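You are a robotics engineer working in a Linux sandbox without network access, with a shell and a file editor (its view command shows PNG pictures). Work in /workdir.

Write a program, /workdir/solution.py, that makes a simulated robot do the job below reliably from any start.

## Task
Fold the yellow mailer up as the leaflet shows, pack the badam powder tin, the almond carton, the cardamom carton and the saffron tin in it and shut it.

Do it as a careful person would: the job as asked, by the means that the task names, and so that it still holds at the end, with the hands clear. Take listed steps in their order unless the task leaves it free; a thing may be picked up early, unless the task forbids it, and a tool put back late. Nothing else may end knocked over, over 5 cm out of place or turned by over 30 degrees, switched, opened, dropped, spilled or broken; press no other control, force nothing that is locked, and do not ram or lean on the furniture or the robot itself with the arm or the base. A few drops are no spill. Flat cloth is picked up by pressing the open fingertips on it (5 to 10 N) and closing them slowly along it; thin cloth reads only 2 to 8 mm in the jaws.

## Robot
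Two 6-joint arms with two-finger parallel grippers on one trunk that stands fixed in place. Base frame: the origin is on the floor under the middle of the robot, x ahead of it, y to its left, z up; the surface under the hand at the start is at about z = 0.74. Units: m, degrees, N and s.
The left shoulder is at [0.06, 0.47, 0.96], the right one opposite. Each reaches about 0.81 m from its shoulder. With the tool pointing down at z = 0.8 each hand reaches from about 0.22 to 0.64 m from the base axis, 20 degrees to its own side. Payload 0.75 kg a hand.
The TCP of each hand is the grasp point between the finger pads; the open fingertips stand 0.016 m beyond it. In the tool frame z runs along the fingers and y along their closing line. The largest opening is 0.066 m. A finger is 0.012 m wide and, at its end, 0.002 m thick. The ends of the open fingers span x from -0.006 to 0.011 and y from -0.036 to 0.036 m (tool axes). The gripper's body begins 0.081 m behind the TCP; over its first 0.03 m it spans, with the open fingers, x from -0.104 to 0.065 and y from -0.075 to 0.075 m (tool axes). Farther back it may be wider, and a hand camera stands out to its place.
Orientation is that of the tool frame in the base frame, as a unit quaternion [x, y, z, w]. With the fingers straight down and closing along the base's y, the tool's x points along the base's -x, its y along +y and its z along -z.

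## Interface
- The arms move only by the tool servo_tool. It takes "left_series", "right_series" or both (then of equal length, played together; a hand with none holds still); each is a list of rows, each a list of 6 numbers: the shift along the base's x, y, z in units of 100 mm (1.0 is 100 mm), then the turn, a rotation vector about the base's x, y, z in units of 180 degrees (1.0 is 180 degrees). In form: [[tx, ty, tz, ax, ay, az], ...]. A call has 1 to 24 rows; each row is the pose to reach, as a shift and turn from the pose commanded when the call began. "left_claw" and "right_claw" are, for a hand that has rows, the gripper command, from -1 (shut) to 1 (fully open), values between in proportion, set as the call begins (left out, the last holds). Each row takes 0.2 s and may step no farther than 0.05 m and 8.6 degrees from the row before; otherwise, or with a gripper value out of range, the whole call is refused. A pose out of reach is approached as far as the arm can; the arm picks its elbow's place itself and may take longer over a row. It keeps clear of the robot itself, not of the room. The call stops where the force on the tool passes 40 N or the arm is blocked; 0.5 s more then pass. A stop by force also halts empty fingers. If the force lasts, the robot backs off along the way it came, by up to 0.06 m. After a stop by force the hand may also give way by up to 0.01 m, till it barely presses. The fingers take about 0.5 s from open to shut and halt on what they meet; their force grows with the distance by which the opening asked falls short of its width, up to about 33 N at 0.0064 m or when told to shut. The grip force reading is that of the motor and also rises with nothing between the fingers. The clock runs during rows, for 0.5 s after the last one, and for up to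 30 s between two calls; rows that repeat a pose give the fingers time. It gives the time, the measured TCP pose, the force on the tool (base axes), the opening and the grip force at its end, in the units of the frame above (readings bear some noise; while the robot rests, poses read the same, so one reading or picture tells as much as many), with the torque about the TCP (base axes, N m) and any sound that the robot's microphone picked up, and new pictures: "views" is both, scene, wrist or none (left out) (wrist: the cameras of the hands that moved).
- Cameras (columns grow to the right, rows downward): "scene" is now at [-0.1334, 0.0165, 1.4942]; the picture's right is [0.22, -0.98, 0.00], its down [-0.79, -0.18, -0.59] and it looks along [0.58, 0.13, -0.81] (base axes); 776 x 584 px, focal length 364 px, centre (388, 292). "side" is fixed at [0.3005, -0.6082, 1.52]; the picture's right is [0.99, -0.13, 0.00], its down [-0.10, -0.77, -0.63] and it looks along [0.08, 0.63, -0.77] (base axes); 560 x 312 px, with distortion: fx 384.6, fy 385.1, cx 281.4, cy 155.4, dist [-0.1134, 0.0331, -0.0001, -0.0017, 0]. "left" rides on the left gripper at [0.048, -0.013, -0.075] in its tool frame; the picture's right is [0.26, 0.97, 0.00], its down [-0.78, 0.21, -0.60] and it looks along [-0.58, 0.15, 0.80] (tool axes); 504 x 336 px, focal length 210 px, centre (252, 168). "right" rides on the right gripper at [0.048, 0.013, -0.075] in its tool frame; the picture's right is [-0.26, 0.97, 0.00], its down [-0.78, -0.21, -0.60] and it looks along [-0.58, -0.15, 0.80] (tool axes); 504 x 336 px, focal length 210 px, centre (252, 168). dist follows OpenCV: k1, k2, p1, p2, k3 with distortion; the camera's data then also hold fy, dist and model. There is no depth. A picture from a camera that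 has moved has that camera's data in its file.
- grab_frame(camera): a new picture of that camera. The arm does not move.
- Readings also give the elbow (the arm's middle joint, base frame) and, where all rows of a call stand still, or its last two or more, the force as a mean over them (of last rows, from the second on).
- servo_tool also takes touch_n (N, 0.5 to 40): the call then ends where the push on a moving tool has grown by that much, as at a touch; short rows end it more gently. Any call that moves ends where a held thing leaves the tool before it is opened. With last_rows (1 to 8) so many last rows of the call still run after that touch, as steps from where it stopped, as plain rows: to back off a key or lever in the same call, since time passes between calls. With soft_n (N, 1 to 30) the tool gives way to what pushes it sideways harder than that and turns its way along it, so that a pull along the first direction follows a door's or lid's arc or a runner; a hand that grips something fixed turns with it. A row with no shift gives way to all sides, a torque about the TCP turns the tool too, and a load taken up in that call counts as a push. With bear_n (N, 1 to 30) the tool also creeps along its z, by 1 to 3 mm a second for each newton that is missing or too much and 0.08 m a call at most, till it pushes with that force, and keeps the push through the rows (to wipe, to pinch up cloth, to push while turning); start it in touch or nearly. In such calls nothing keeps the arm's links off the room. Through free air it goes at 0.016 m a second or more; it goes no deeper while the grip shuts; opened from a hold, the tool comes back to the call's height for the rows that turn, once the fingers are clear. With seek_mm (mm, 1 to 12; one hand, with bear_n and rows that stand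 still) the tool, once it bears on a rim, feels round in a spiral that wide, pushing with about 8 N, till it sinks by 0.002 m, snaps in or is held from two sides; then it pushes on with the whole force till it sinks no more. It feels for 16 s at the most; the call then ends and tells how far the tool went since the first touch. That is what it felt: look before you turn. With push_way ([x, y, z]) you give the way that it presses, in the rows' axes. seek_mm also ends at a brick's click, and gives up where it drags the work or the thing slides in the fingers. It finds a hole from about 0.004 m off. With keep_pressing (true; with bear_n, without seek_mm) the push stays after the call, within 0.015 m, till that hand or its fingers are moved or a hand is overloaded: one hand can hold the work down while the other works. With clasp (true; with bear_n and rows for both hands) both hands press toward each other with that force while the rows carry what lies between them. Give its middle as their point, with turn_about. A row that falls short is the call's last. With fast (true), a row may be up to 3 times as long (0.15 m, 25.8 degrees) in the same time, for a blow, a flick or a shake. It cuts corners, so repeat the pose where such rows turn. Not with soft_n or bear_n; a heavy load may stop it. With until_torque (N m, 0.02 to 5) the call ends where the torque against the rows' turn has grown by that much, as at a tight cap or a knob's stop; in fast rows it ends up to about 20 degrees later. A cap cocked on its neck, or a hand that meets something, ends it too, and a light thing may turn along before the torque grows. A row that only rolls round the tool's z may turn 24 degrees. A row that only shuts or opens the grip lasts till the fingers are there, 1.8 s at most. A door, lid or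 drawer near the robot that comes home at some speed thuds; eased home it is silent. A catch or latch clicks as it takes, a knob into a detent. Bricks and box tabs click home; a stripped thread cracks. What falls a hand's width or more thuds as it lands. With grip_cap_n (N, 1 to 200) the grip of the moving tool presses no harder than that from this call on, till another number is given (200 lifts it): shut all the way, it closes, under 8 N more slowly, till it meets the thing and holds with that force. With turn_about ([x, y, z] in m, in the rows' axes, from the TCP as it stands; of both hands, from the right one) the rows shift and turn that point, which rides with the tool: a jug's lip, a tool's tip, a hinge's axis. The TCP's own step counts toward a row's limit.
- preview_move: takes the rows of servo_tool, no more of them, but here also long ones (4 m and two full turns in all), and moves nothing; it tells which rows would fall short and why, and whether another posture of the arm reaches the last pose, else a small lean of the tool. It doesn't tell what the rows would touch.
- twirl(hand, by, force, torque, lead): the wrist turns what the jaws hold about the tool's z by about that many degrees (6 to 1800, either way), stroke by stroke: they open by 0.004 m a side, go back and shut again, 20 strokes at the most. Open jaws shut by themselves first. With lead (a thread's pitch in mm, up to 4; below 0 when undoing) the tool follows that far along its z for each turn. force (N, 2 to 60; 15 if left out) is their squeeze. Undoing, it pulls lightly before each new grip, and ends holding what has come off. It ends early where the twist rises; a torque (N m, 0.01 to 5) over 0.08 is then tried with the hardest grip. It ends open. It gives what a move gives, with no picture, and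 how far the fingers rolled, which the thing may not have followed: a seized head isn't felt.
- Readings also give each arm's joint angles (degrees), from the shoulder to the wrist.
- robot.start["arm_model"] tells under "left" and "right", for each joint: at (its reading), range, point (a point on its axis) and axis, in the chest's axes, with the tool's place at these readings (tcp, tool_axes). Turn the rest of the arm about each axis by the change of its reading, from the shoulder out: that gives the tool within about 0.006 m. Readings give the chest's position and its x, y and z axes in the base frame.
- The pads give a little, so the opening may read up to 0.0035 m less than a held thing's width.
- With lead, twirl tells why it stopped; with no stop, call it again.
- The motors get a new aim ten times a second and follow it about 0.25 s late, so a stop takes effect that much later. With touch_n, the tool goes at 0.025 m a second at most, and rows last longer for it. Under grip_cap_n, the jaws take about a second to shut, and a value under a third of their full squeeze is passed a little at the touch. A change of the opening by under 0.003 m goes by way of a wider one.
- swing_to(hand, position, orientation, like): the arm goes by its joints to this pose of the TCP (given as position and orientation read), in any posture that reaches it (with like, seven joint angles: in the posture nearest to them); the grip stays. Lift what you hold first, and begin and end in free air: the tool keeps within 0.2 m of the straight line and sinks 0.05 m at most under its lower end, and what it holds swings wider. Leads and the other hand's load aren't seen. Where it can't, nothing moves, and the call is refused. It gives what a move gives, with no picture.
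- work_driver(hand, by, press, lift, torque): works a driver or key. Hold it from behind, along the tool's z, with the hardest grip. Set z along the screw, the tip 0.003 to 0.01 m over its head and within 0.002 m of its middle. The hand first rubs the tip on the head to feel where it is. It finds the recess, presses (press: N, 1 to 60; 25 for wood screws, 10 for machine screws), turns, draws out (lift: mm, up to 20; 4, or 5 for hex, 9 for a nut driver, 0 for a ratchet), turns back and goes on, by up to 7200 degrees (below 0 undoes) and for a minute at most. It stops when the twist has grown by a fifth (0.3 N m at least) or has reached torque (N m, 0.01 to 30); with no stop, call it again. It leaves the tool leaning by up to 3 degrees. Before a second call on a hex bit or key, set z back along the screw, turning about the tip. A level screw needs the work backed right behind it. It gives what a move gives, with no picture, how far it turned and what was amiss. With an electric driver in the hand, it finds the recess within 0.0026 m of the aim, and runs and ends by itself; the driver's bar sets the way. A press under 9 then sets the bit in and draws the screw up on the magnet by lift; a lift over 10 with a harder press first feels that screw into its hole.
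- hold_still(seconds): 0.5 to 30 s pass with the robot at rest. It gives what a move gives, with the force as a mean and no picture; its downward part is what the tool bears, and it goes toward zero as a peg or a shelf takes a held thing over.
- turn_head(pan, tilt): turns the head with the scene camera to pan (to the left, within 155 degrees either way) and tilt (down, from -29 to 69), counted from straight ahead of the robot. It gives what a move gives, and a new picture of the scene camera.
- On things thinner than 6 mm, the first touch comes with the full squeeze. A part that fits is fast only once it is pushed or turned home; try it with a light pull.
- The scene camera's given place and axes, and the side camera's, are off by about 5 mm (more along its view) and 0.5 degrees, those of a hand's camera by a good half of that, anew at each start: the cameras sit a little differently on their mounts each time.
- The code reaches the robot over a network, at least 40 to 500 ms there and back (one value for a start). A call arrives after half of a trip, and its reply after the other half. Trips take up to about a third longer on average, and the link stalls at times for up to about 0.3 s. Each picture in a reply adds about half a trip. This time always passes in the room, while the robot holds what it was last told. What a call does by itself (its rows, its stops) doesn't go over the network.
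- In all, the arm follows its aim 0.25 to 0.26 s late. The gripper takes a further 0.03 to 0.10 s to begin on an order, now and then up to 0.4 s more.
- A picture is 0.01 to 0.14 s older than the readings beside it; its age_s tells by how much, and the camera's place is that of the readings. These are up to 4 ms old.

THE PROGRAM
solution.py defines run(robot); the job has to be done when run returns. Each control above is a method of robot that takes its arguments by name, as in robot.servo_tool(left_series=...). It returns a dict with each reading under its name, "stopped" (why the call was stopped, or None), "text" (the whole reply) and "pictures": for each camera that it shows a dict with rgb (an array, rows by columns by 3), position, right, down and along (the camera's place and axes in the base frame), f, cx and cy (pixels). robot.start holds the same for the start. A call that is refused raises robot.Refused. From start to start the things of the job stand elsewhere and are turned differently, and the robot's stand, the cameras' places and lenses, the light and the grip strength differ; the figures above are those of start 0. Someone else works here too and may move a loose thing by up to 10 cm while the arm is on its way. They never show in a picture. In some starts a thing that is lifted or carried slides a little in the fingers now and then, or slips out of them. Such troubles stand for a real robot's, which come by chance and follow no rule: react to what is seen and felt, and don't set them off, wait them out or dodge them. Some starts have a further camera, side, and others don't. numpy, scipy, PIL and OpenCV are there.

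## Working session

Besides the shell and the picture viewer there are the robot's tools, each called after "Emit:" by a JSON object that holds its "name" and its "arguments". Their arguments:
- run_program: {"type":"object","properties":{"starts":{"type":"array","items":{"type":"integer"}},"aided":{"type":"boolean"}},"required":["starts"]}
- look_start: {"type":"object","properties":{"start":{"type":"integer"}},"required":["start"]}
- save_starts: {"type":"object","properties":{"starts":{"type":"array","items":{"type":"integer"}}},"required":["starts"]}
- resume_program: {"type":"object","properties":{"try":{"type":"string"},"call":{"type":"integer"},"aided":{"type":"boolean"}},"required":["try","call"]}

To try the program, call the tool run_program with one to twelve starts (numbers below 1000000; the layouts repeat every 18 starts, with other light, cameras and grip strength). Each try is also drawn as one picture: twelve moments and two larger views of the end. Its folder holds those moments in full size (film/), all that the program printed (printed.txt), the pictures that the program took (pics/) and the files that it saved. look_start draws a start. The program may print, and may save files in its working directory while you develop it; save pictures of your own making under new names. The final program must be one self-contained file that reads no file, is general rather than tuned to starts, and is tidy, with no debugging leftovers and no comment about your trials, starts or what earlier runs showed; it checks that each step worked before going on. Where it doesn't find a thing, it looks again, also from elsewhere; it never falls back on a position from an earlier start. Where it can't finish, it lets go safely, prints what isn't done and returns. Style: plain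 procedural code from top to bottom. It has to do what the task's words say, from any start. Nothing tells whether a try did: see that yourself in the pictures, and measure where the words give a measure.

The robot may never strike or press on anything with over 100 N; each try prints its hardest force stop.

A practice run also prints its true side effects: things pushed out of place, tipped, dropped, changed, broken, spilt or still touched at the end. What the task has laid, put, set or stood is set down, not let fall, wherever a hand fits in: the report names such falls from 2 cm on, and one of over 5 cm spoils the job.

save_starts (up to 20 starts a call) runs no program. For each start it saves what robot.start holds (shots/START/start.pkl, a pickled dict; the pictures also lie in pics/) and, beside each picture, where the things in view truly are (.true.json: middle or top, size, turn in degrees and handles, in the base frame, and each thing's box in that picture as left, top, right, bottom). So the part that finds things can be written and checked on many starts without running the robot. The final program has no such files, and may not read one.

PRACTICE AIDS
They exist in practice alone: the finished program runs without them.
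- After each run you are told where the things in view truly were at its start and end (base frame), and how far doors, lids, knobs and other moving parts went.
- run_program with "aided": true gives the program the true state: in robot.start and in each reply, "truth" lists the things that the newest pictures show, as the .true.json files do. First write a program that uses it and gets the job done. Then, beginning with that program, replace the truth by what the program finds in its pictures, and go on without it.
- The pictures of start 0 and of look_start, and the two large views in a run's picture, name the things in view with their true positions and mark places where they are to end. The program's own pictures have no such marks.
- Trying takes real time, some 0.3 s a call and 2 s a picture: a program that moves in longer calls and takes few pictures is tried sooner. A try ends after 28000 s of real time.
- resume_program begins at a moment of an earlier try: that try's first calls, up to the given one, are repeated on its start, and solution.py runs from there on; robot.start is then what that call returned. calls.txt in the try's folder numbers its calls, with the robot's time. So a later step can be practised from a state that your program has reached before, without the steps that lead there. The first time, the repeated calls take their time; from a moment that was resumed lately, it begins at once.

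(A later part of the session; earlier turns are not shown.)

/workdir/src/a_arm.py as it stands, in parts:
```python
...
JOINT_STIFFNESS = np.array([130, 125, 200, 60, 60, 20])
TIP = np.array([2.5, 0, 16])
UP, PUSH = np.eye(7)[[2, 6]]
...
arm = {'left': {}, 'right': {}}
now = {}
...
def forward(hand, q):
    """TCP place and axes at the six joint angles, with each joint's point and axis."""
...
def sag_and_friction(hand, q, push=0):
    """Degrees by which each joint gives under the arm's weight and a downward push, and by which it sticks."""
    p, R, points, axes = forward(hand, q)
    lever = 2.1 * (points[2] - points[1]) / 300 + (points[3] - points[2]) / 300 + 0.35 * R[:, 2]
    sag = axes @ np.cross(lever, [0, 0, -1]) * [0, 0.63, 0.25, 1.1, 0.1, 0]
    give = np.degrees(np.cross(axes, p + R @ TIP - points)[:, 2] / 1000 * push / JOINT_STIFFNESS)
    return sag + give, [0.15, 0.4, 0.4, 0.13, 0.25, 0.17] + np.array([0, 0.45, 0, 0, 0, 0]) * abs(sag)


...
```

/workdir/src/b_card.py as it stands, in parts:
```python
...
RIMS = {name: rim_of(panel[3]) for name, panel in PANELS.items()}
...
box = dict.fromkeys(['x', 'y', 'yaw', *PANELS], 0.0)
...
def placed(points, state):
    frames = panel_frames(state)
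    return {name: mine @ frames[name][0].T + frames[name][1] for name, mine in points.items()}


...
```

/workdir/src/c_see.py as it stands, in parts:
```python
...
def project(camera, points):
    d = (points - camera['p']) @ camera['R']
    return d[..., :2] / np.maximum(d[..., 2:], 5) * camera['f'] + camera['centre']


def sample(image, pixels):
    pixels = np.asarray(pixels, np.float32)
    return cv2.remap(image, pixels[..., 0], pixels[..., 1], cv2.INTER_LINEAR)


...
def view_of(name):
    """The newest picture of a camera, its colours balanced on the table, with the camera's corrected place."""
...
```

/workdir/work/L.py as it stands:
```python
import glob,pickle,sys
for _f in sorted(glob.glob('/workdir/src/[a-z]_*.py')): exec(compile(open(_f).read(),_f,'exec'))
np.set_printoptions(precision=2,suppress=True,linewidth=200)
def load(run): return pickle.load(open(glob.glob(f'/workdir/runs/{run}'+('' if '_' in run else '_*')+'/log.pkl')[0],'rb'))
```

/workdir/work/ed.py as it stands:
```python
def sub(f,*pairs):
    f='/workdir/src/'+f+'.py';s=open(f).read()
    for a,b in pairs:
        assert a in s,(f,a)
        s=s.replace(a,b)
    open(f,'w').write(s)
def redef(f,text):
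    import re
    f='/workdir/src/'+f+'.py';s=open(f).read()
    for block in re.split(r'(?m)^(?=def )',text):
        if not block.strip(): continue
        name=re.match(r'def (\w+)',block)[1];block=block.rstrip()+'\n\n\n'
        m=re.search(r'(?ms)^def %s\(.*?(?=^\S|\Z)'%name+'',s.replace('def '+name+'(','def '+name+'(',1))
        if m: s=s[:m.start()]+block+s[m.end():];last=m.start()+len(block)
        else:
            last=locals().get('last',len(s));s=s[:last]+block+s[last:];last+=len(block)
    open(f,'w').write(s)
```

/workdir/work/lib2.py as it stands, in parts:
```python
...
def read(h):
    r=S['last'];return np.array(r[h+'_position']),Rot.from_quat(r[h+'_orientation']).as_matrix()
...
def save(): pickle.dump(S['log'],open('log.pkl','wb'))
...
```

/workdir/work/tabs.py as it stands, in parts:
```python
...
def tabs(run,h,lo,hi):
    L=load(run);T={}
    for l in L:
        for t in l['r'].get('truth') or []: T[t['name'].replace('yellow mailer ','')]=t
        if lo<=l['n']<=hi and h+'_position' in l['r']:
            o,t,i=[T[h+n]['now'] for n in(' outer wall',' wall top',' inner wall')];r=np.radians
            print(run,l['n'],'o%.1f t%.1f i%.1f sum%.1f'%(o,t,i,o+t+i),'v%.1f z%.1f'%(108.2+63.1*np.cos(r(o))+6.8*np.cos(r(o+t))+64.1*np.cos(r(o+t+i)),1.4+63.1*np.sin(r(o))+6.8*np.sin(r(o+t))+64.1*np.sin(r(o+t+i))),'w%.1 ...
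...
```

View /workdir/work/a.png

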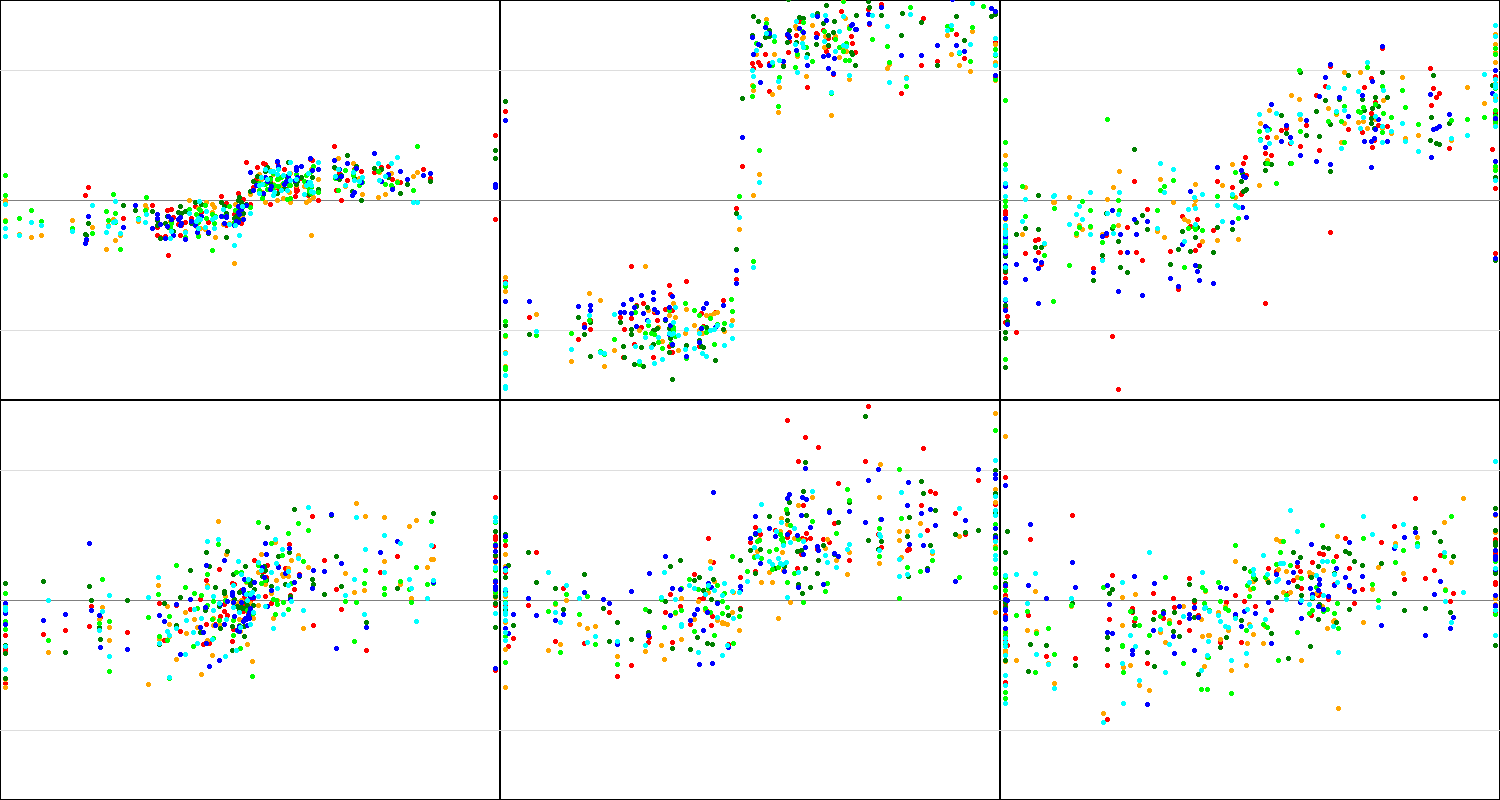

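```bash
cd /workdir; cat > work/sag3.py <<'E'
exec(open('work/L.py').read())
D=pickle.load(open('work/sag.pkl','rb'))
rows=[(ki,k[1],r) for ki,(k,rs) in enumerate(D.items()) for r in rs if r['tag'] in('s1.5','s3','s5','s8')]
G=[];J=[]
for ki,h,r in rows:
    p,R,pts,ax=forward(h,r['q']);dn=np.array([0,0,-1.])
    G.append([ax@np.cross(v,dn) for v in((pts[2]-pts[1])/300,(pts[3]-pts[2])/300,R[:,2],R[:,0])])
    J.append(np.radians(np.cross(ax,p+R@TIP-pts)).T)
G=np.array(G);J=np.array(J);K=np.array([k for k,h,r in rows]);PL=np.array([r['play'] for k,h,r in rows]);Y=np.array([r['q']-r['qc'] for k,h,r in rows]);Nn=np.array([r['n'] for k,h,r in rows])
def model(x):
    a,c,d=x[:3];S=np.r_[0,x[3:7],0];F=x[7:13];Lf=np.r_[0,x[13:17],0]
    tau=a*G[:,0]*[0,1,0,0,0,0]+G[:,1]*[0,1,1,0,0,0]+c*G[:,2]+d*G[:,3]
    sag=tau*S
    return sag-(F+Lf*abs(sag))*PL
def res(x,m=slice(None)):
    e=(Y-model(x))[m];return np.r_[2*e.ravel(),np.einsum('nij,nj->ni',J[m],e).ravel()]
x0=np.r_[2.1,.35,0,.63,.25,1.1,.1,.15,.4,.4,.13,.25,.17,.45,0,0,0]
f=least_squares(res,x0,loss='soft_l1');print(f.x)
e=Y-model(f.x);t=np.einsum('nij,nj->ni',J,e);print(e.std(0),t.std(0))
for k in range(6): print(k,t[K==k].mean(0),t[K==k].std(0),(e*PL)[K==k].mean(0),e[K==k].mean(0))
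print('lag1',[np.corrcoef(t[1:,i],t[:-1,i])[0,1].round(2) for i in range(3)])
print('across',[np.corrcoef(t[K==0,i],t[K==2,i])[0,1].round(2) for i in range(3)],[np.corrcoef(e[K==0,i],e[K==2,i])[0,1].round(2) for i in range(6)])
print(np.corrcoef(e.T))
E
python3 work/sag3.py
```

```text
[ 1.2   0.23 -0.01  0.8   0.41  2.12  1.17  0.15  0.36  0.38  0.07  0.22  0.17  0.55  0.08  0.46 -0.26]
[0.1  0.17 0.3  0.23 0.26 0.28] [0.77 0.7  0.97]
0 [-0.16  0.22 -0.17] [0.94 0.94 1.19] [ 0.    0.01 -0.1  -0.02 -0.14  0.01] [-0.01 -0.03  0.11  0.02 -0.07 -0.04]
1 [0.1  0.3  0.08] [0.8  0.76 1.01] [ 0.01  0.02 -0.01 -0.07 -0.09 -0.05] [ 0.02  0.01 -0.04 -0.    0.01  0.07]
2 [-0.18  0.28 -0.14] [0.67 0.73 1.22] [-0.   -0.12 -0.08  0.01 -0.05  0.01] [-0.01 -0.03  0.09 -0.02 -0.04 -0.  ]
3 [0.22 0.11 0.05] [0.65 0.56 0.69] [ 0.01 -0.02  0.04 -0.02 -0.01  0.01] [ 0.    0.03 -0.06 -0.04  0.    0.05]
4 [-0.21  0.14  0.01] [0.77 0.63 0.8 ] [-0.02  0.01 -0.09 -0.01 -0.09  0.07] [ 0.   -0.06  0.11  0.01 -0.08 -0.02]
5 [ 0.26  0.11 -0.07] [0.55 0.44 0.76] [-0.02 -0.07  0.02 -0.05 -0.03 -0.06] [ 0.    0.05 -0.07 -0.02 -0.01  0.04]
lag1 [np.float64(0.09), np.float64(0.02), np.float64(0.09)]
across [np.float64(0.26), np.float64(0.4), np.float64(-0.34)] [np.float64(0.35), np.float64(0.18), np.float64(0.48), np.float64(0.36), np.float64(0.32), np.float64(0.33)]
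[[ 1.    0.01 -0.03 -0.42 -0.1   0.47]
 [ 0.01  1.   -0.75 -0.08  0.56  0.04]
 [-0.03 -0.75  1.    0.19 -0.8  -0.18]
 [-0.42 -0.08  0.19  1.   -0.18 -0.78]
 [-0.1   0.56 -0.8  -0.18  1.    0.14]
 [ 0.47  0.04 -0.18 -0.78  0.14  1.  ]]
```

```bash
cd /workdir; cat work/lg.py; python3 work/lg.py 069_start0 229 233 l;python3 work/lg.py 069_start0 245 248 l; python3 work/lg.py 069_start10 212 215 l; python3 work/lg.py 069_start0 79 82 r; python3 work/lg.py 069_start10 65 68 r;  python3 work/lg.py 069_start0 109 112 l; python3 work/lg.py 069_start10 95 98 l
```

```text
exec(open('/workdir/work/L.py').read())
run,lo,hi=sys.argv[1],int(sys.argv[2]),int(sys.argv[3]);hands=[h for h in SIDE if len(sys.argv)<5 or h[0] in sys.argv[4]]
np.set_printoptions(precision=1)
for l in load(run):
    if not lo<=l['n']<=hi or 'clock' not in l['r']: continue
    arm.update(l.get('after',l['state'])['arm']);box.update(l['state']['box']);now['reply']=r=l['r']
    s='%d t%.0f'%(l['n'],r['clock'])
    for h in hands: s+=' |%s %s off%s F%s w%.0f'%(h[0],in_box(arm[h]['pose']).round().astype(int),in_box(read_pose(h))-in_box(arm[h]['pose']),np.round(r[h+'_wrist_force']).astype(int),opening(h))
    s+=' | '+' '.join(''.join(w[0] for w in t['name'].split()[2:])+':%.0f'%t['now'] for t in sorted(r.get('truth') or [],key=lambda t:t['name']) if abs(t.get('now',0))>1.9)
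    print(' '.join(s.replace('[ ','[').split()))
229 t693 |l [ 0 220 12] off[2.7 -2.5 2.4] F[4 -2 5] w48 | bw:77 fw:62 lbe:79 rbe:80 rfe:76
230 t695 |l [ 0 208 3] off[4.2 5.5 0.5] F[-15 13 4] w49 | bw:77 fw:62 lbe:79 rbe:80 rfe:76
231 t701 |l [ 0 201 36] off[4.6 7.3 0.7] F[13 0 -5] w49 | bw:77 fw:62 lbe:79 lfe:75 liw:10 low:4 lwt:10 rbe:80 rfe:76
232 t706 |l [ 0 184 62] off[3.2 -0.6 2.5] F[11 -7 -6] w48 | bw:77 fw:62 lbe:79 lfe:75 rbe:80 rfe:76
233 t707 |l [ 0 224 42] off[3.2 0.9 1.7] F[3 -1 5] w48 | bw:77 fw:62 lbe:79 rbe:80 rfe:76
245 t750 |l [ 0 220 12] off[1.6 -3.1 2.1] F[3 -2 5] w48 | bw:77 fw:62 lbe:79 rbe:80 rfe:76
246 t753 |l [ 0 208 3] off[3.8 5.5 0.3] F[-14 12 5] w48 | bw:77 fw:62 lbe:79 rbe:80 rfe:76
247 t758 |l [ 0 201 36] off[1. -1.3 2. ] F[13 -7 -6] w48 | bw:77 fw:62 lbe:79 lfe:75 rbe:80 rfe:76
248 t763 |l [ 0 184 62] off[1.9 -1.3 1.6] F[12 -6 -6] w48 | bw:77 fw:62 lbe:79 lfe:75 rbe:80 rfe:76
212 t663 |l [ 0 220 12] off[2.8 -2. 3.7] F[4 -2 4] w48 | bw:76 fw:80 lbe:80 rbe:78 rfe:84
213 t666 |l [ 0 208 3] off[3.2 6.5 1.7] F[-17 16 8] w49 | bw:76 fw:80 lbe:80 rbe:78 rfe:84
214 t671 |l [ 0 201 36] off[4.8 7.4 0.3] F[13 0 -4] w49 | bw:76 fw:80 lbe:80 lfe:83 liw:11 lwt:12 rbe:78 rfe:84
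215 t676 |l [ 0 184 62] off[6.5 3. 5.1] F[11 -2 -2] w48 | bw:76 fw:80 lbe:80 lfe:83 liw:42 lwt:18 rbe:78 rfe:84
79 t189 |r [ 96 -148 12] off[3.6 2.2 3.2] F[1 1 4] w48 |
80 t191 |r [ 96 -136 3] off[4.9 -6.7 1.4] F[-16 -17 6] w49 |
81 t196 |r [ 96 -129 36] off[6.3 -7.2 0.3] F[6 -1 -2] w49 | rbe:28
82 t199 |r [ 96 -125 46] off[2.2 1.1 2.6] F[12 10 -4] w48 | rbe:8
65 t159 |r [ 96 -148 12] off[3.2 1.4 4.2] F[2 1 4] w48 |
66 t161 |r [ 96 -136 3] off[4.5 -6.4 1.1] F[-12 -16 6] w49 |
67 t166 |r [ 96 -129 36] off[6. -6.4 0.8] F[11 2 -3] w49 | rbe:28
68 t169 |r [ 96 -125 46] off[5.8 -4. 3.3] F[10 3 0] w49 | rbe:40
109 t272 |l [-96 148 12] off[-0.3 -2.5 1.9] F[3 -3 5] w48 |
110 t274 |l [-96 136 3] off[1.2 5.2 0.9] F[-12 18 8] w49 |
111 t279 |l [-96 129 36] off[1.9 5.6 -1. ] F[5 2 -2] w49 | lfe:27
112 t282 |l [-96 125 46] off[1.7 -2.3 2.5] F[10 -9 -6] w48 | lfe:7
95 t240 |l [-96 148 12] off[2.4 -2.1 3.6] F[4 -3 4] w48 |
96 t242 |l [-96 136 3] off[1.6 5.9 1.3] F[-14 22 12] w49 |
97 t248 |l [-96 129 36] off[2.7 6.9 -1.7] F[4 2 -2] w49 | lfe:26
98 t250 |l [-96 125 46] off[3.1 2.7 4.3] F[7 0 4] w49 | lfe:42
```

```bash
cd /workdir
python3 - <<'E'
exec(open('work/ed.py').read())
sub('a_arm',("""    lever = 2.1 * (points[2] - points[1]) / 300 + (points[3] - points[2]) / 300 + 0.35 * R[:, 2]
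    sag = axes @ np.cross(lever, [0, 0, -1]) * [0, 0.63, 0.25, 1.1, 0.1, 0]
""","""    levers = np.array([points[2] - points[1], points[3] - points[2], R[:, 2]])
    sag = (np.cross(levers, [0, 0, -1]) @ axes.T * SAG).sum(0)
"""),("[0.15, 0.4, 0.4, 0.13, 0.25, 0.17] + np.array([0, 0.45, 0, 0, 0, 0]) * abs(sag)","[0.15, 0.36, 0.37, 0.07, 0.19, 0.17] + np.array([0, 0.55, 0.1, 0.45, 0, 0]) * abs(sag)"),
("TIP = np","SAG = np.array([[0, 0.0032, 0, 0, 0, 0], [0, 0.00267, 0.00137, 0, 0, 0], [0, 0.184, 0.094, 0.49, 0.27, 0]])\nTIP = np"))
exec(open('work/L.py').read())
D=pickle.load(open('work/sag.pkl','rb'));T=[]
for k,rs in D.items():
    for r in rs:
        if r['tag'] in('s3','s5'):
            s,f=sag_and_friction(k[1],r['q']);T.append(forward(k[1],r['q'])[0]-forward(k[1],r['qc']+s-f*r['play'])[0])
print(np.mean(T,0),np.std(T,0))
E
python3 work/lg.py 069_start0 129 134; python3 work/lg.py 069_start10 115 121; cat work/chk.py; python3 - <<'E'
exec(open('/workdir/work/L.py').read())
print(load('069_start0')[132]['r']['stopped'])
E
```

```text
[ 0.    0.23 -0.07] [0.74 0.68 0.94]
129 t329 |l [-11 215 140] off[0.8 -0.4 2.2] F[9 -4 -2] w66 |r [30 -20 5] off[4.7 1.2 1.4] F[0 -3 22] w0 | bw:40 fw:17 rbe:4
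130 t332 |l [-122 35 30] off[1.3 -0.4 1.5] F[-1 4 4] w24 |r [30 -20 5] off[4.8 1.2 1.3] F[-2 -5 21] w0 | bw:40 fw:17 lfe:22 rbe:4
131 t335 |l [-107 35 10] off[-1.2 -3.1 1.7] F[-8 14 3] w24 |r [30 -20 5] off[4.8 1.3 1.3] F[-2 -5 20] w0 | bw:40 fw:17 lfe:22 rbe:4
132 t339 |l [-56 35 56] off[-8.5 -4.7 -2.7] F[2 -9 -7] w25 |r [30 -20 5] off[4.9 1.4 1.3] F[-1 -3 21] w0 | bw:40 fw:78 lfe:22 rbe:4
133 t342 |l [-26 20 36] off[0. 0. 0.] F[7 -9 -6] w24 |r [39 -20 7] off[0. 0. 0.] F[-5 -4 0] w0 | bw:40 fw:110 lfe:4 rbe:4
134 t343 |l [-26 20 36] off[-0.9 -0.3 -0.4] F[3 -7 1] w38 |r [39 -20 7] off[1.6 1.4 0.2] F[-12 -10 8] w14 | bw:40 fw:75 lfe:10 rbe:4
115 t296 |l [-9 215 140] off[-0. -0.6 1.4] F[9 -4 -2] w66 |r [30 -20 5] off[2.3 2.6 0.3] F[-2 -3 19] w0 | bw:41 fw:17 rbe:4
116 t299 |l [-122 35 30] off[0.8 -1.6 2.8] F[1 0 4] w24 |r [30 -20 5] off[2.5 2.7 0.2] F[-2 -3 19] w0 | bw:41 fw:17 lfe:22 rbe:4
117 t302 |l [-107 35 10] off[-2.6 -3.2 1.5] F[-9 16 5] w24 |r [30 -20 5] off[2.5 2.7 0.2] F[-1 -4 20] w0 | bw:41 fw:17 lfe:22 rbe:4
118 t306 |l [-56 35 56] off[-6. -4.9 -2.2] F[ 3 -14 -6] w25 |r [30 -20 5] off[2.6 2.7 0.2] F[-2 -3 20] w0 | bw:41 fw:83 lfe:22 rbe:4
119 t310 |l [-5 35 18] off[-7. -10.8 14. ] F[-22 18 18] w25 |r [30 -20 5] off[6.7 0.6 0.4] F[1 -1 17] w0 | bw:41 fw:145 lfe:-20 rbe:4 rfe:-19
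120 t320 |l [-5 35 18] off[-3.8 -11. 10. ] F[-13 7 10] w25 |r [30 -20 5] off[6.8 0.6 0.4] F[2 -3 18] w0 | bw:41 fw:152 lfe:-46 rbe:4 rfe:-47
121 t323 |l [-60 35 56] off[2.4 -4. 3.4] F[ 9 -13 -6] w24 |r [30 -20 5] off[6.7 0.6 0.5] F[1 -3 20] w0 | bw:41 fw:90 lfe:-23 rbe:4 rfe:-24
# offline clearance checker; exec after L.py
def _boxpts(x,y,d,s=4):
    g=[np.linspace(a,b,max(int(abs(b-a)/s),1)+1) for a,b in (x,y,d)]
    P=np.stack(np.meshgrid(*g,indexing='ij'),-1);m=np.ones(P.shape[:3],bool);m[1:-1,1:-1,1:-1]=False
    return P[m]*[1,1,-1]+[0,0,16]
def grip_parts(hand,pose,w):
    s=SIDE[hand];F=[]
    for d in np.r_[0:20:1.5,20:92:4]:
        e=min(d,68)
        for y in (w/2+e*.07,w/2+2+e*.424):
            F+=[(2.5+x,k*y,16-d) for x in np.linspace(-1,1,5+int(e/6))*(5+e*.384) for k in(1,-1)]
    P=dict(finger=np.array(F),rail=_boxpts((-25,25),(-78,78),(91,124)),cam=_boxpts((40,67),(-13*s-22,-13*s+22),(81,112)),brk=_boxpts((-107,-25),(-21,21),(104,149)),wrist=_boxpts((-30,30),(-35,35),(124,240),8))
    R=axes_of(pose);p=pose[:3]-R@TIP
    P={k:v@R.T+p for k,v in P.items()}
    q=joints_for(hand,pose)
    if q is not None:
        pts=forward(hand,q)[2];L=np.linspace(pts[2],pts[3],30)
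        P['fore']=np.vstack([L+22*np.array(o) for o in np.r_[np.eye(3),-np.eye(3)]])
    return P,q
def panel_dist(name,pts,angles):
    R,t=panel_frames(angles)[name];L=(in_box(pts)-t)@R;poly=np.array(PANELS[name][3],float)
    a=poly;b=np.roll(poly,-1,0);e=b-a;d=L[:,None,:2]-a
    k=np.clip((d*e).sum(2)/(e*e).sum(1),0,1);dist=np.linalg.norm(d-k[...,None]*e,axis=2).min(1)
    y=L[:,1:2];cross=((a[:,1]>y)!=(b[:,1]>y))&(L[:,:1]<a[:,0]+(y-a[:,1])*e[:,0]/(e[:,1]+1e-12))
    dist[cross.sum(1)%2==1]=0
    return (np.hypot(dist,L[:,2]-1.4)-1.4).min()
def check(tag,hands,angles,lim=14):
    out=[];G={}
    for h,(pose,w) in hands.items():
        G[h],q=grip_parts(h,pose,w)
        if q is None: out.append(h[0]+':UNREACH')
        else:
            r=np.linalg.norm(forward(h,q)[2][3]-[60,470*SIDE[h],960])
            if r>575 or max(abs(q[3]),abs(q[5]))>160 or not 18<q[4]<115: out.append('%s:r%.0f q%s'%(h[0],r,q[3:].round()))
        for k,P in G[h].items():
            D={''.join(x[0] for x in n.split()) if ' ' in n else n:panel_dist(n,P,angles) for n in PANELS if k=='finger' or abs(spot(n,np.r_[np.mean(PANELS[n][3],0),0],angles)[2])>2}
            D['table']=P[:,2].min()-740;D['plate']=np.hypot(np.maximum(P[:,0]-170,0),np.maximum(P[:,2]-833,0)).min()-10
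            out+=['%s.%s-%s:%.0f'%(h[0],k[:4],n,d) for n,d in D.items() if d<(lim if k!='finger' else -2 if n in('base','table') else 3)]
    if len(G)==2:
        from scipy.spatial import cKDTree
        d=min((cKDTree(A).query(B)[0].min(),a,b) for a,A in G['left'].items() for b,B in G['right'].items())
        if d[0]<35: out.append('HANDS %.0f %s %s'%d)
    print(tag,' '.join(out))
for h in SIDE: arm[h].update(errors=np.zeros(15))
box.update(x=385,y=0,yaw=0)
from scipy.spatial import cKDTree
def clear(h,pose,w,angles,skip=(),other=None):
    G,q=grip_parts(h,pose,w)
    if q is None: return -50,'unreach'
    r=np.linalg.norm(forward(h,q)[2][3]-[60,470*SIDE[h],960])
    out=[(595-r,'reach'),(175-max(abs(q[3]),abs(q[5])),'q35'),((q[4]-8)*2,'q4')]
    F=G.pop('finger');Bd=np.vstack(list(G.values()))[::3]
    for n in PANELS:
        up=abs(spot(n,np.r_[np.mean(PANELS[n][3],0),0],angles)[2])>2
        if up and n not in skip: out.append((2*panel_dist(n,F,angles),'f-'+n))
        if up: out.append((panel_dist(n,Bd,angles),n))
    out+=[(Bd[:,2].min()-743,'table'),(np.hypot(np.maximum(Bd[:,0]-170,0),np.maximum(Bd[:,2]-833,0)).min(),'plate')]
    if other is not None: out.append((other.query(np.vstack([F,Bd]))[0].min()-10,'other'))
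    return min(out)
def tree(h,pose,w): return cKDTree(np.vstack(list(grip_parts(h,pose,w)[0].values())))
def search(f,lo,hi,n=150,seed=0):
    rng=np.random.default_rng(seed);lo,hi=np.array(lo,float),np.array(hi,float)
    R=[(f(*x),tuple(x)) for x in np.round(rng.uniform(lo,hi,(n,len(lo))))]
    for s in (.12,.06,.03):
        b=max(R)[1];R+=[(f(*x),tuple(x)) for x in np.round(np.clip(b+rng.normal(size=(n//3,len(lo)))*(hi-lo)*s,lo,hi))]
    (d,why),x=max(R);return round(d),why,[int(v) for v in x]
stopped in row 14 (right hand): the force on the tool passed its limit at 40 N (the readings are from after the stop); the commanded pose is now the measured one
```

```bash
cd /workdir; cat work/S.py; cat > work/pic.py <<'E'
exec(open('/workdir/work/L.py').read())
from PIL import Image
L={l['n']:l for l in load(sys.argv[1])};rows=[]
for n in map(int,sys.argv[2:]):
    P=L[n]['r']['pictures'];ims=[]
    for k in('left','scene','right'):
        im=P[k]['rgb'] if k in P else np.zeros((336,504,3),np.uint8)
        if k=='scene' and k in P: im=cv2.resize(im[130:354,220:556],(504,336),interpolation=cv2.INTER_CUBIC)
        ims.append(im)
    rows.append(np.hstack(ims))
Image.fromarray(np.vstack(rows)).save('/workdir/work/a.png')
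E
python3 work/pic.py 069_start10 160 208 269
```

```text
exec(open('/workdir/work/L.py').read())
import json
from PIL import Image
def shot(n):
    s=pickle.load(open(f'/workdir/shots/{n}/start.pkl','rb'));now['reply']=s;T={}
    for f in glob.glob(f'/workdir/shots/{n}/pics/*.true.json'):
        j=json.load(open(f));T.update({t['name']:t for t in (j if isinstance(j,list) else j['things'])})
    for h in SIDE: arm[h].update(errors=np.zeros(15))
    now.update({'head error':np.zeros(6),'gains':{},'pictures':s['pictures']})
    return s,T
def sheet(ims,cols,path='/workdir/work/a.png'):
    h,w=ims[0].shape[:2];o=np.zeros((h*((len(ims)+cols-1)//cols),w*cols,3),np.uint8)
    for k,i in enumerate(ims): o[h*(k//cols):h*(k//cols+1),w*(k%cols):w*(k%cols+1)]=i if i.ndim==3 else i[...,None]
    Image.fromarray(o).save(path)
```

View /workdir/work/a.png

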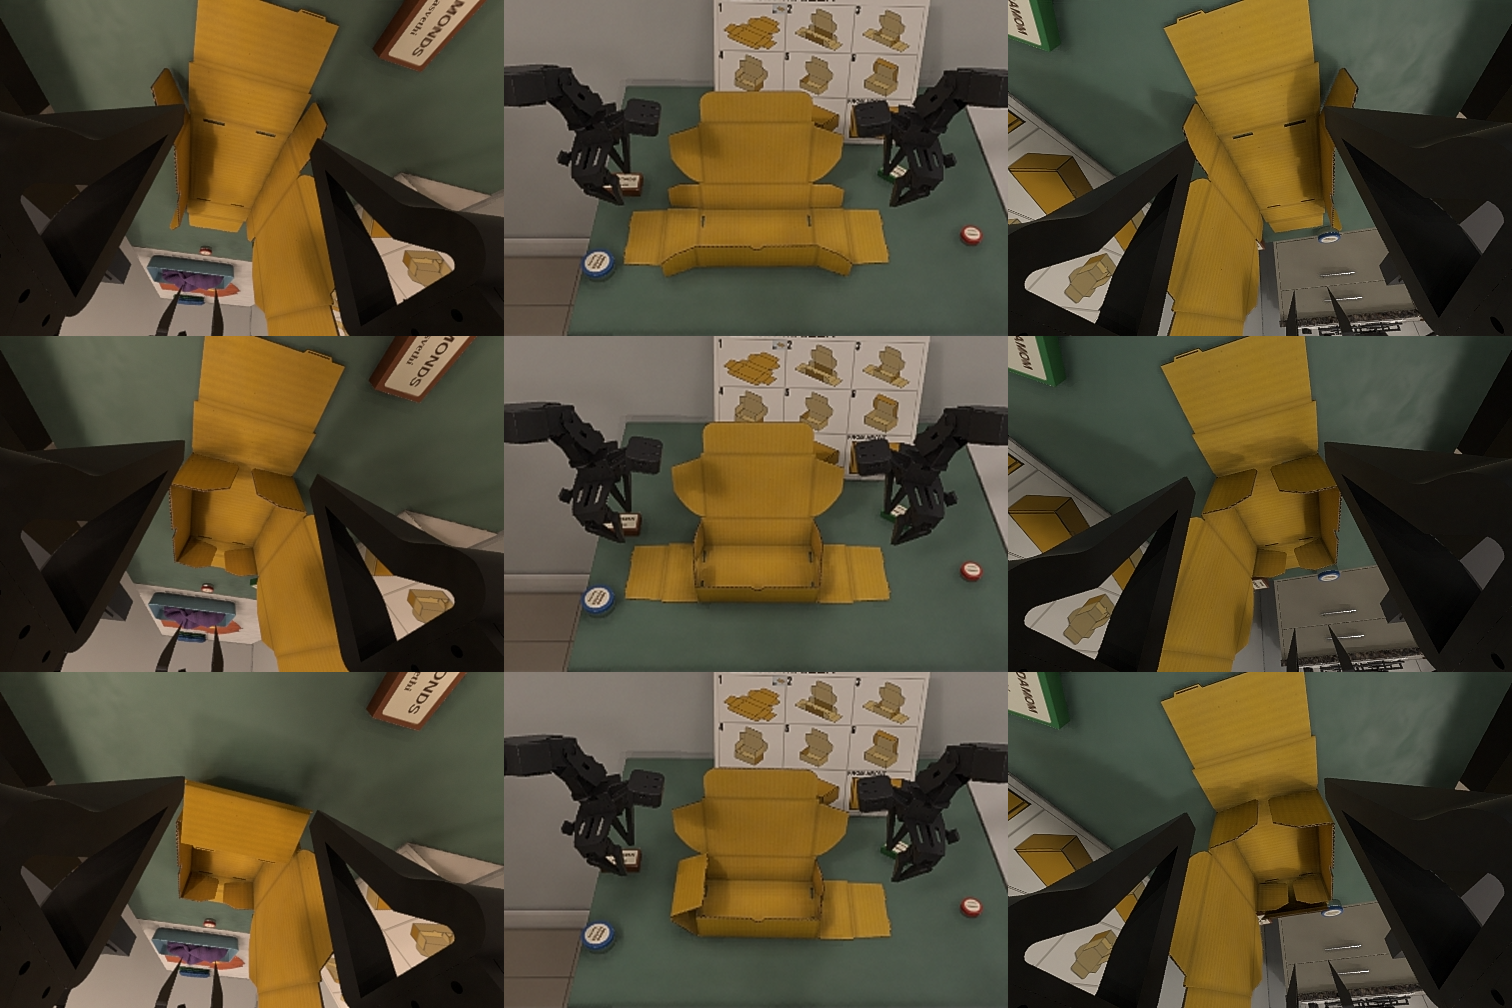

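```bash
cd /workdir; cat > work/looks.py <<'E'
exec(open('/workdir/work/L.py').read())
import copy,time
def ab(n): return ''.join(w[0] for w in n.split())
def looks(run):
    L=load(run);T={};out=[]
    for i,l in enumerate(L):
        for t in l['r'].get('truth') or []:
            if 'now' in t: T[t['name'].replace('yellow mailer ','')]=(t['now'],l['n'])
        P=l['r'].get('pictures') or {}
        if {'scene','left','right'}<=set(P): out.append((l,dict(T)))
    return out
def cams(l):
    st=l['after'];arm.update(copy.deepcopy(st['arm']));now.update(copy.deepcopy(st['now']),reply=l['r'],pictures=l['r']['pictures']);box.update(st['box'])
    return [view_of(n) for n in('scene','left','right')]
E
cat > work/t1.py <<'E'
exec(open('/workdir/work/looks.py').read())
def support(cameras,state):
    rims=np.vstack(list(placed(RIMS,state).values()));tot=0
    for camera in cameras:
        px=project(camera,rims);normal=(px[:,2]-px[:,0])[:,::-1]*[1,-1];normal/=np.linalg.norm(normal,axis=1,keepdims=True)+1e-9
        line=px[:,:2].mean(1)[:,None]+normal[:,None]*[[-3],[0],[3]]
        red,card=np.log(sample(camera['rgb'],line)[...,0]+20),sample(camera['card'],line)
        tot+=np.clip(((red-red[:,1:2])*(card>0.5)).max(1)-0.08,0,0.3).sum()
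    return tot
for run in['069_start0','069_start10']:
  for l,T in looks(run)[6:]:
    C=cams(l);box.update({k:v[0] for k,v in T.items() if v[1]>l['n']-3});s=''
    for name in['left front ear','right front ear','left back ear','right back ear','front wall']:
        A=np.arange(-40,112,2);sc=np.array([support(C,{**box,name:a}) for a in A]);b=sc.argmax();far=sc[abs(A-A[b])>16].max()
        s+=' %s %d/%.0f%s m%.1f'%(ab(name),A[b],T[name][0],'?'*(T[name][1]<l['n']-3),sc[b]-far)
    print(l['n'],s)
E
time python3 work/t1.py
```

```text
127  lfe 20/22 m2.1 rfe 2/0 m3.4 lbe 6/0 m4.8 rbe 8/4 m3.5 fw 14/17 m12.5
139  lfe 10/10 m5.3 rfe -2/-1 m4.7 lbe 6/0 m2.2 rbe 8/4 m3.4 fw 64/65 m26.2
147  lfe 10/10 m11.5 rfe -2/-1 m6.9 lbe 4/0 m4.7 rbe 8/3 m4.3 fw 64/65 m33.8
154  lfe 10/10 m7.5 rfe -2/-1 m9.5 lbe 4/0 m5.0 rbe 6/3 m3.9 fw 64/65 m33.4
170  lfe 12/10 m0.3 rfe 0/-1 m6.0 lbe -4/-7 m8.2 rbe -4/-2 m6.3 fw 64/65? m22.3
177  lfe 10/10 m5.3 rfe -2/-1 m8.2 lbe -4/-7 m9.6 rbe -6/-2 m7.1 fw 62/64 m16.7
189  lfe 10/10 m6.4 rfe 76/76 m4.7 lbe -4/-7 m9.0 rbe -4/-2 m4.5 fw 62/62 m34.7
201  lfe 10/10 m6.7 rfe 76/76 m4.2 lbe -2/-7 m9.4 rbe 80/80 m2.8 fw 60/62 m32.4
213  lfe 76/76 m1.4 rfe 76/76 m2.9 lbe -4/-7 m9.8 rbe 80/80 m2.5 fw 62/62 m30.8
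225  lfe 74/75 m1.0 rfe 76/76 m5.6 lbe 76/79 m8.4 rbe 78/80 m1.3 fw 62/62 m35.6
241  lfe 74/75 m1.3 rfe 76/76 m5.8 lbe 76/79 m8.4 rbe 78/80 m2.1 fw 62/62 m30.9
257  lfe 74/75 m1.0 rfe 76/76 m5.8 lbe 76/79 m9.2 rbe 78/80 m2.1 fw 60/62 m30.3
273  lfe 74/75 m0.8 rfe 76/76 m5.4 lbe 76/79 m8.8 rbe 78/80 m2.0 fw 60/62 m32.0
113  lfe 20/22 m0.4 rfe 6/0 m2.3 lbe 6/0 m6.9 rbe 10/4 m5.8 fw 16/17 m10.0
123  lfe -26/-23 m2.4 rfe -24/-24 m3.8 lbe 6/0 m8.0 rbe 10/4 m5.3 fw 90/90 m5.4
130  lfe -24/-23 m3.1 rfe -24/-24 m4.0 lbe 6/0 m7.5 rbe 10/4 m5.7 fw 90/89 m1.9
137  lfe -22/-23 m1.6 rfe -24/-24 m1.6 lbe 4/0 m7.2 rbe 10/4 m5.5 fw 90/89 m3.4
153  lfe -26/-23 m2.8 rfe -26/-23 m3.0 lbe -2/-7 m9.6 rbe -4/-2 m5.5 fw 88/89? m4.4
160  lfe -24/-23 m0.9 rfe -24/-23 m2.1 lbe -2/-7 m9.9 rbe -6/-2 m5.7 fw 54/89 m1.0
172  lfe -2/-23 m0.1 rfe 84/84 m0.7 lbe -2/-7 m8.8 rbe 0/-2 m2.3 fw 80/81 m18.5
184  lfe -22/-23 m0.9 rfe 84/84 m0.5 lbe -2/-7 m7.6 rbe 78/78 m1.5 fw 80/81 m20.7
196  lfe 82/83 m3.5 rfe -6/84 m0.0 lbe -2/-7? m7.9 rbe -16/78 m0.0 fw 80/80 m22.2
208  lfe 82/83 m1.6 rfe 82/84 m1.4 lbe 78/80 m0.9 rbe 78/78 m1.8 fw 80/80 m22.0
224  lfe 84/83 m0.2 rfe 84/84 m0.9 lbe 78/89? m2.4 rbe 78/78 m2.4 fw 78/80 m18.6
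234  lfe 88/86 m2.7 rfe 82/84 m5.1 lbe 78/80 m2.2 rbe 78/78 m2.2 fw 90/90 m19.6
244  lfe 86/86 m2.7 rfe 82/84 m4.0 lbe 80/80 m2.9 rbe -10/78 m0.1 fw 90/90 m15.9
269  lfe 70/84 m2.4 rfe 82/84 m1.2 lbe -12/82 m0.4 rbe 78/78 m0.6 fw 86/87? m16.4
285  lfe 74/84 m1.6 rfe -4/83 m0.0 lbe 102/83 m0.9 rbe 78/78 m1.1 fw 84/86? m21.0
307  lfe 66/87 m0.1 rfe 82/83 m1.4 lbe 96/82 m1.5 rbe -10/78 m0.5 fw 94/90 m15.8
real	0m16.436s
user	0m16.495s
sys	0m0.104s
```

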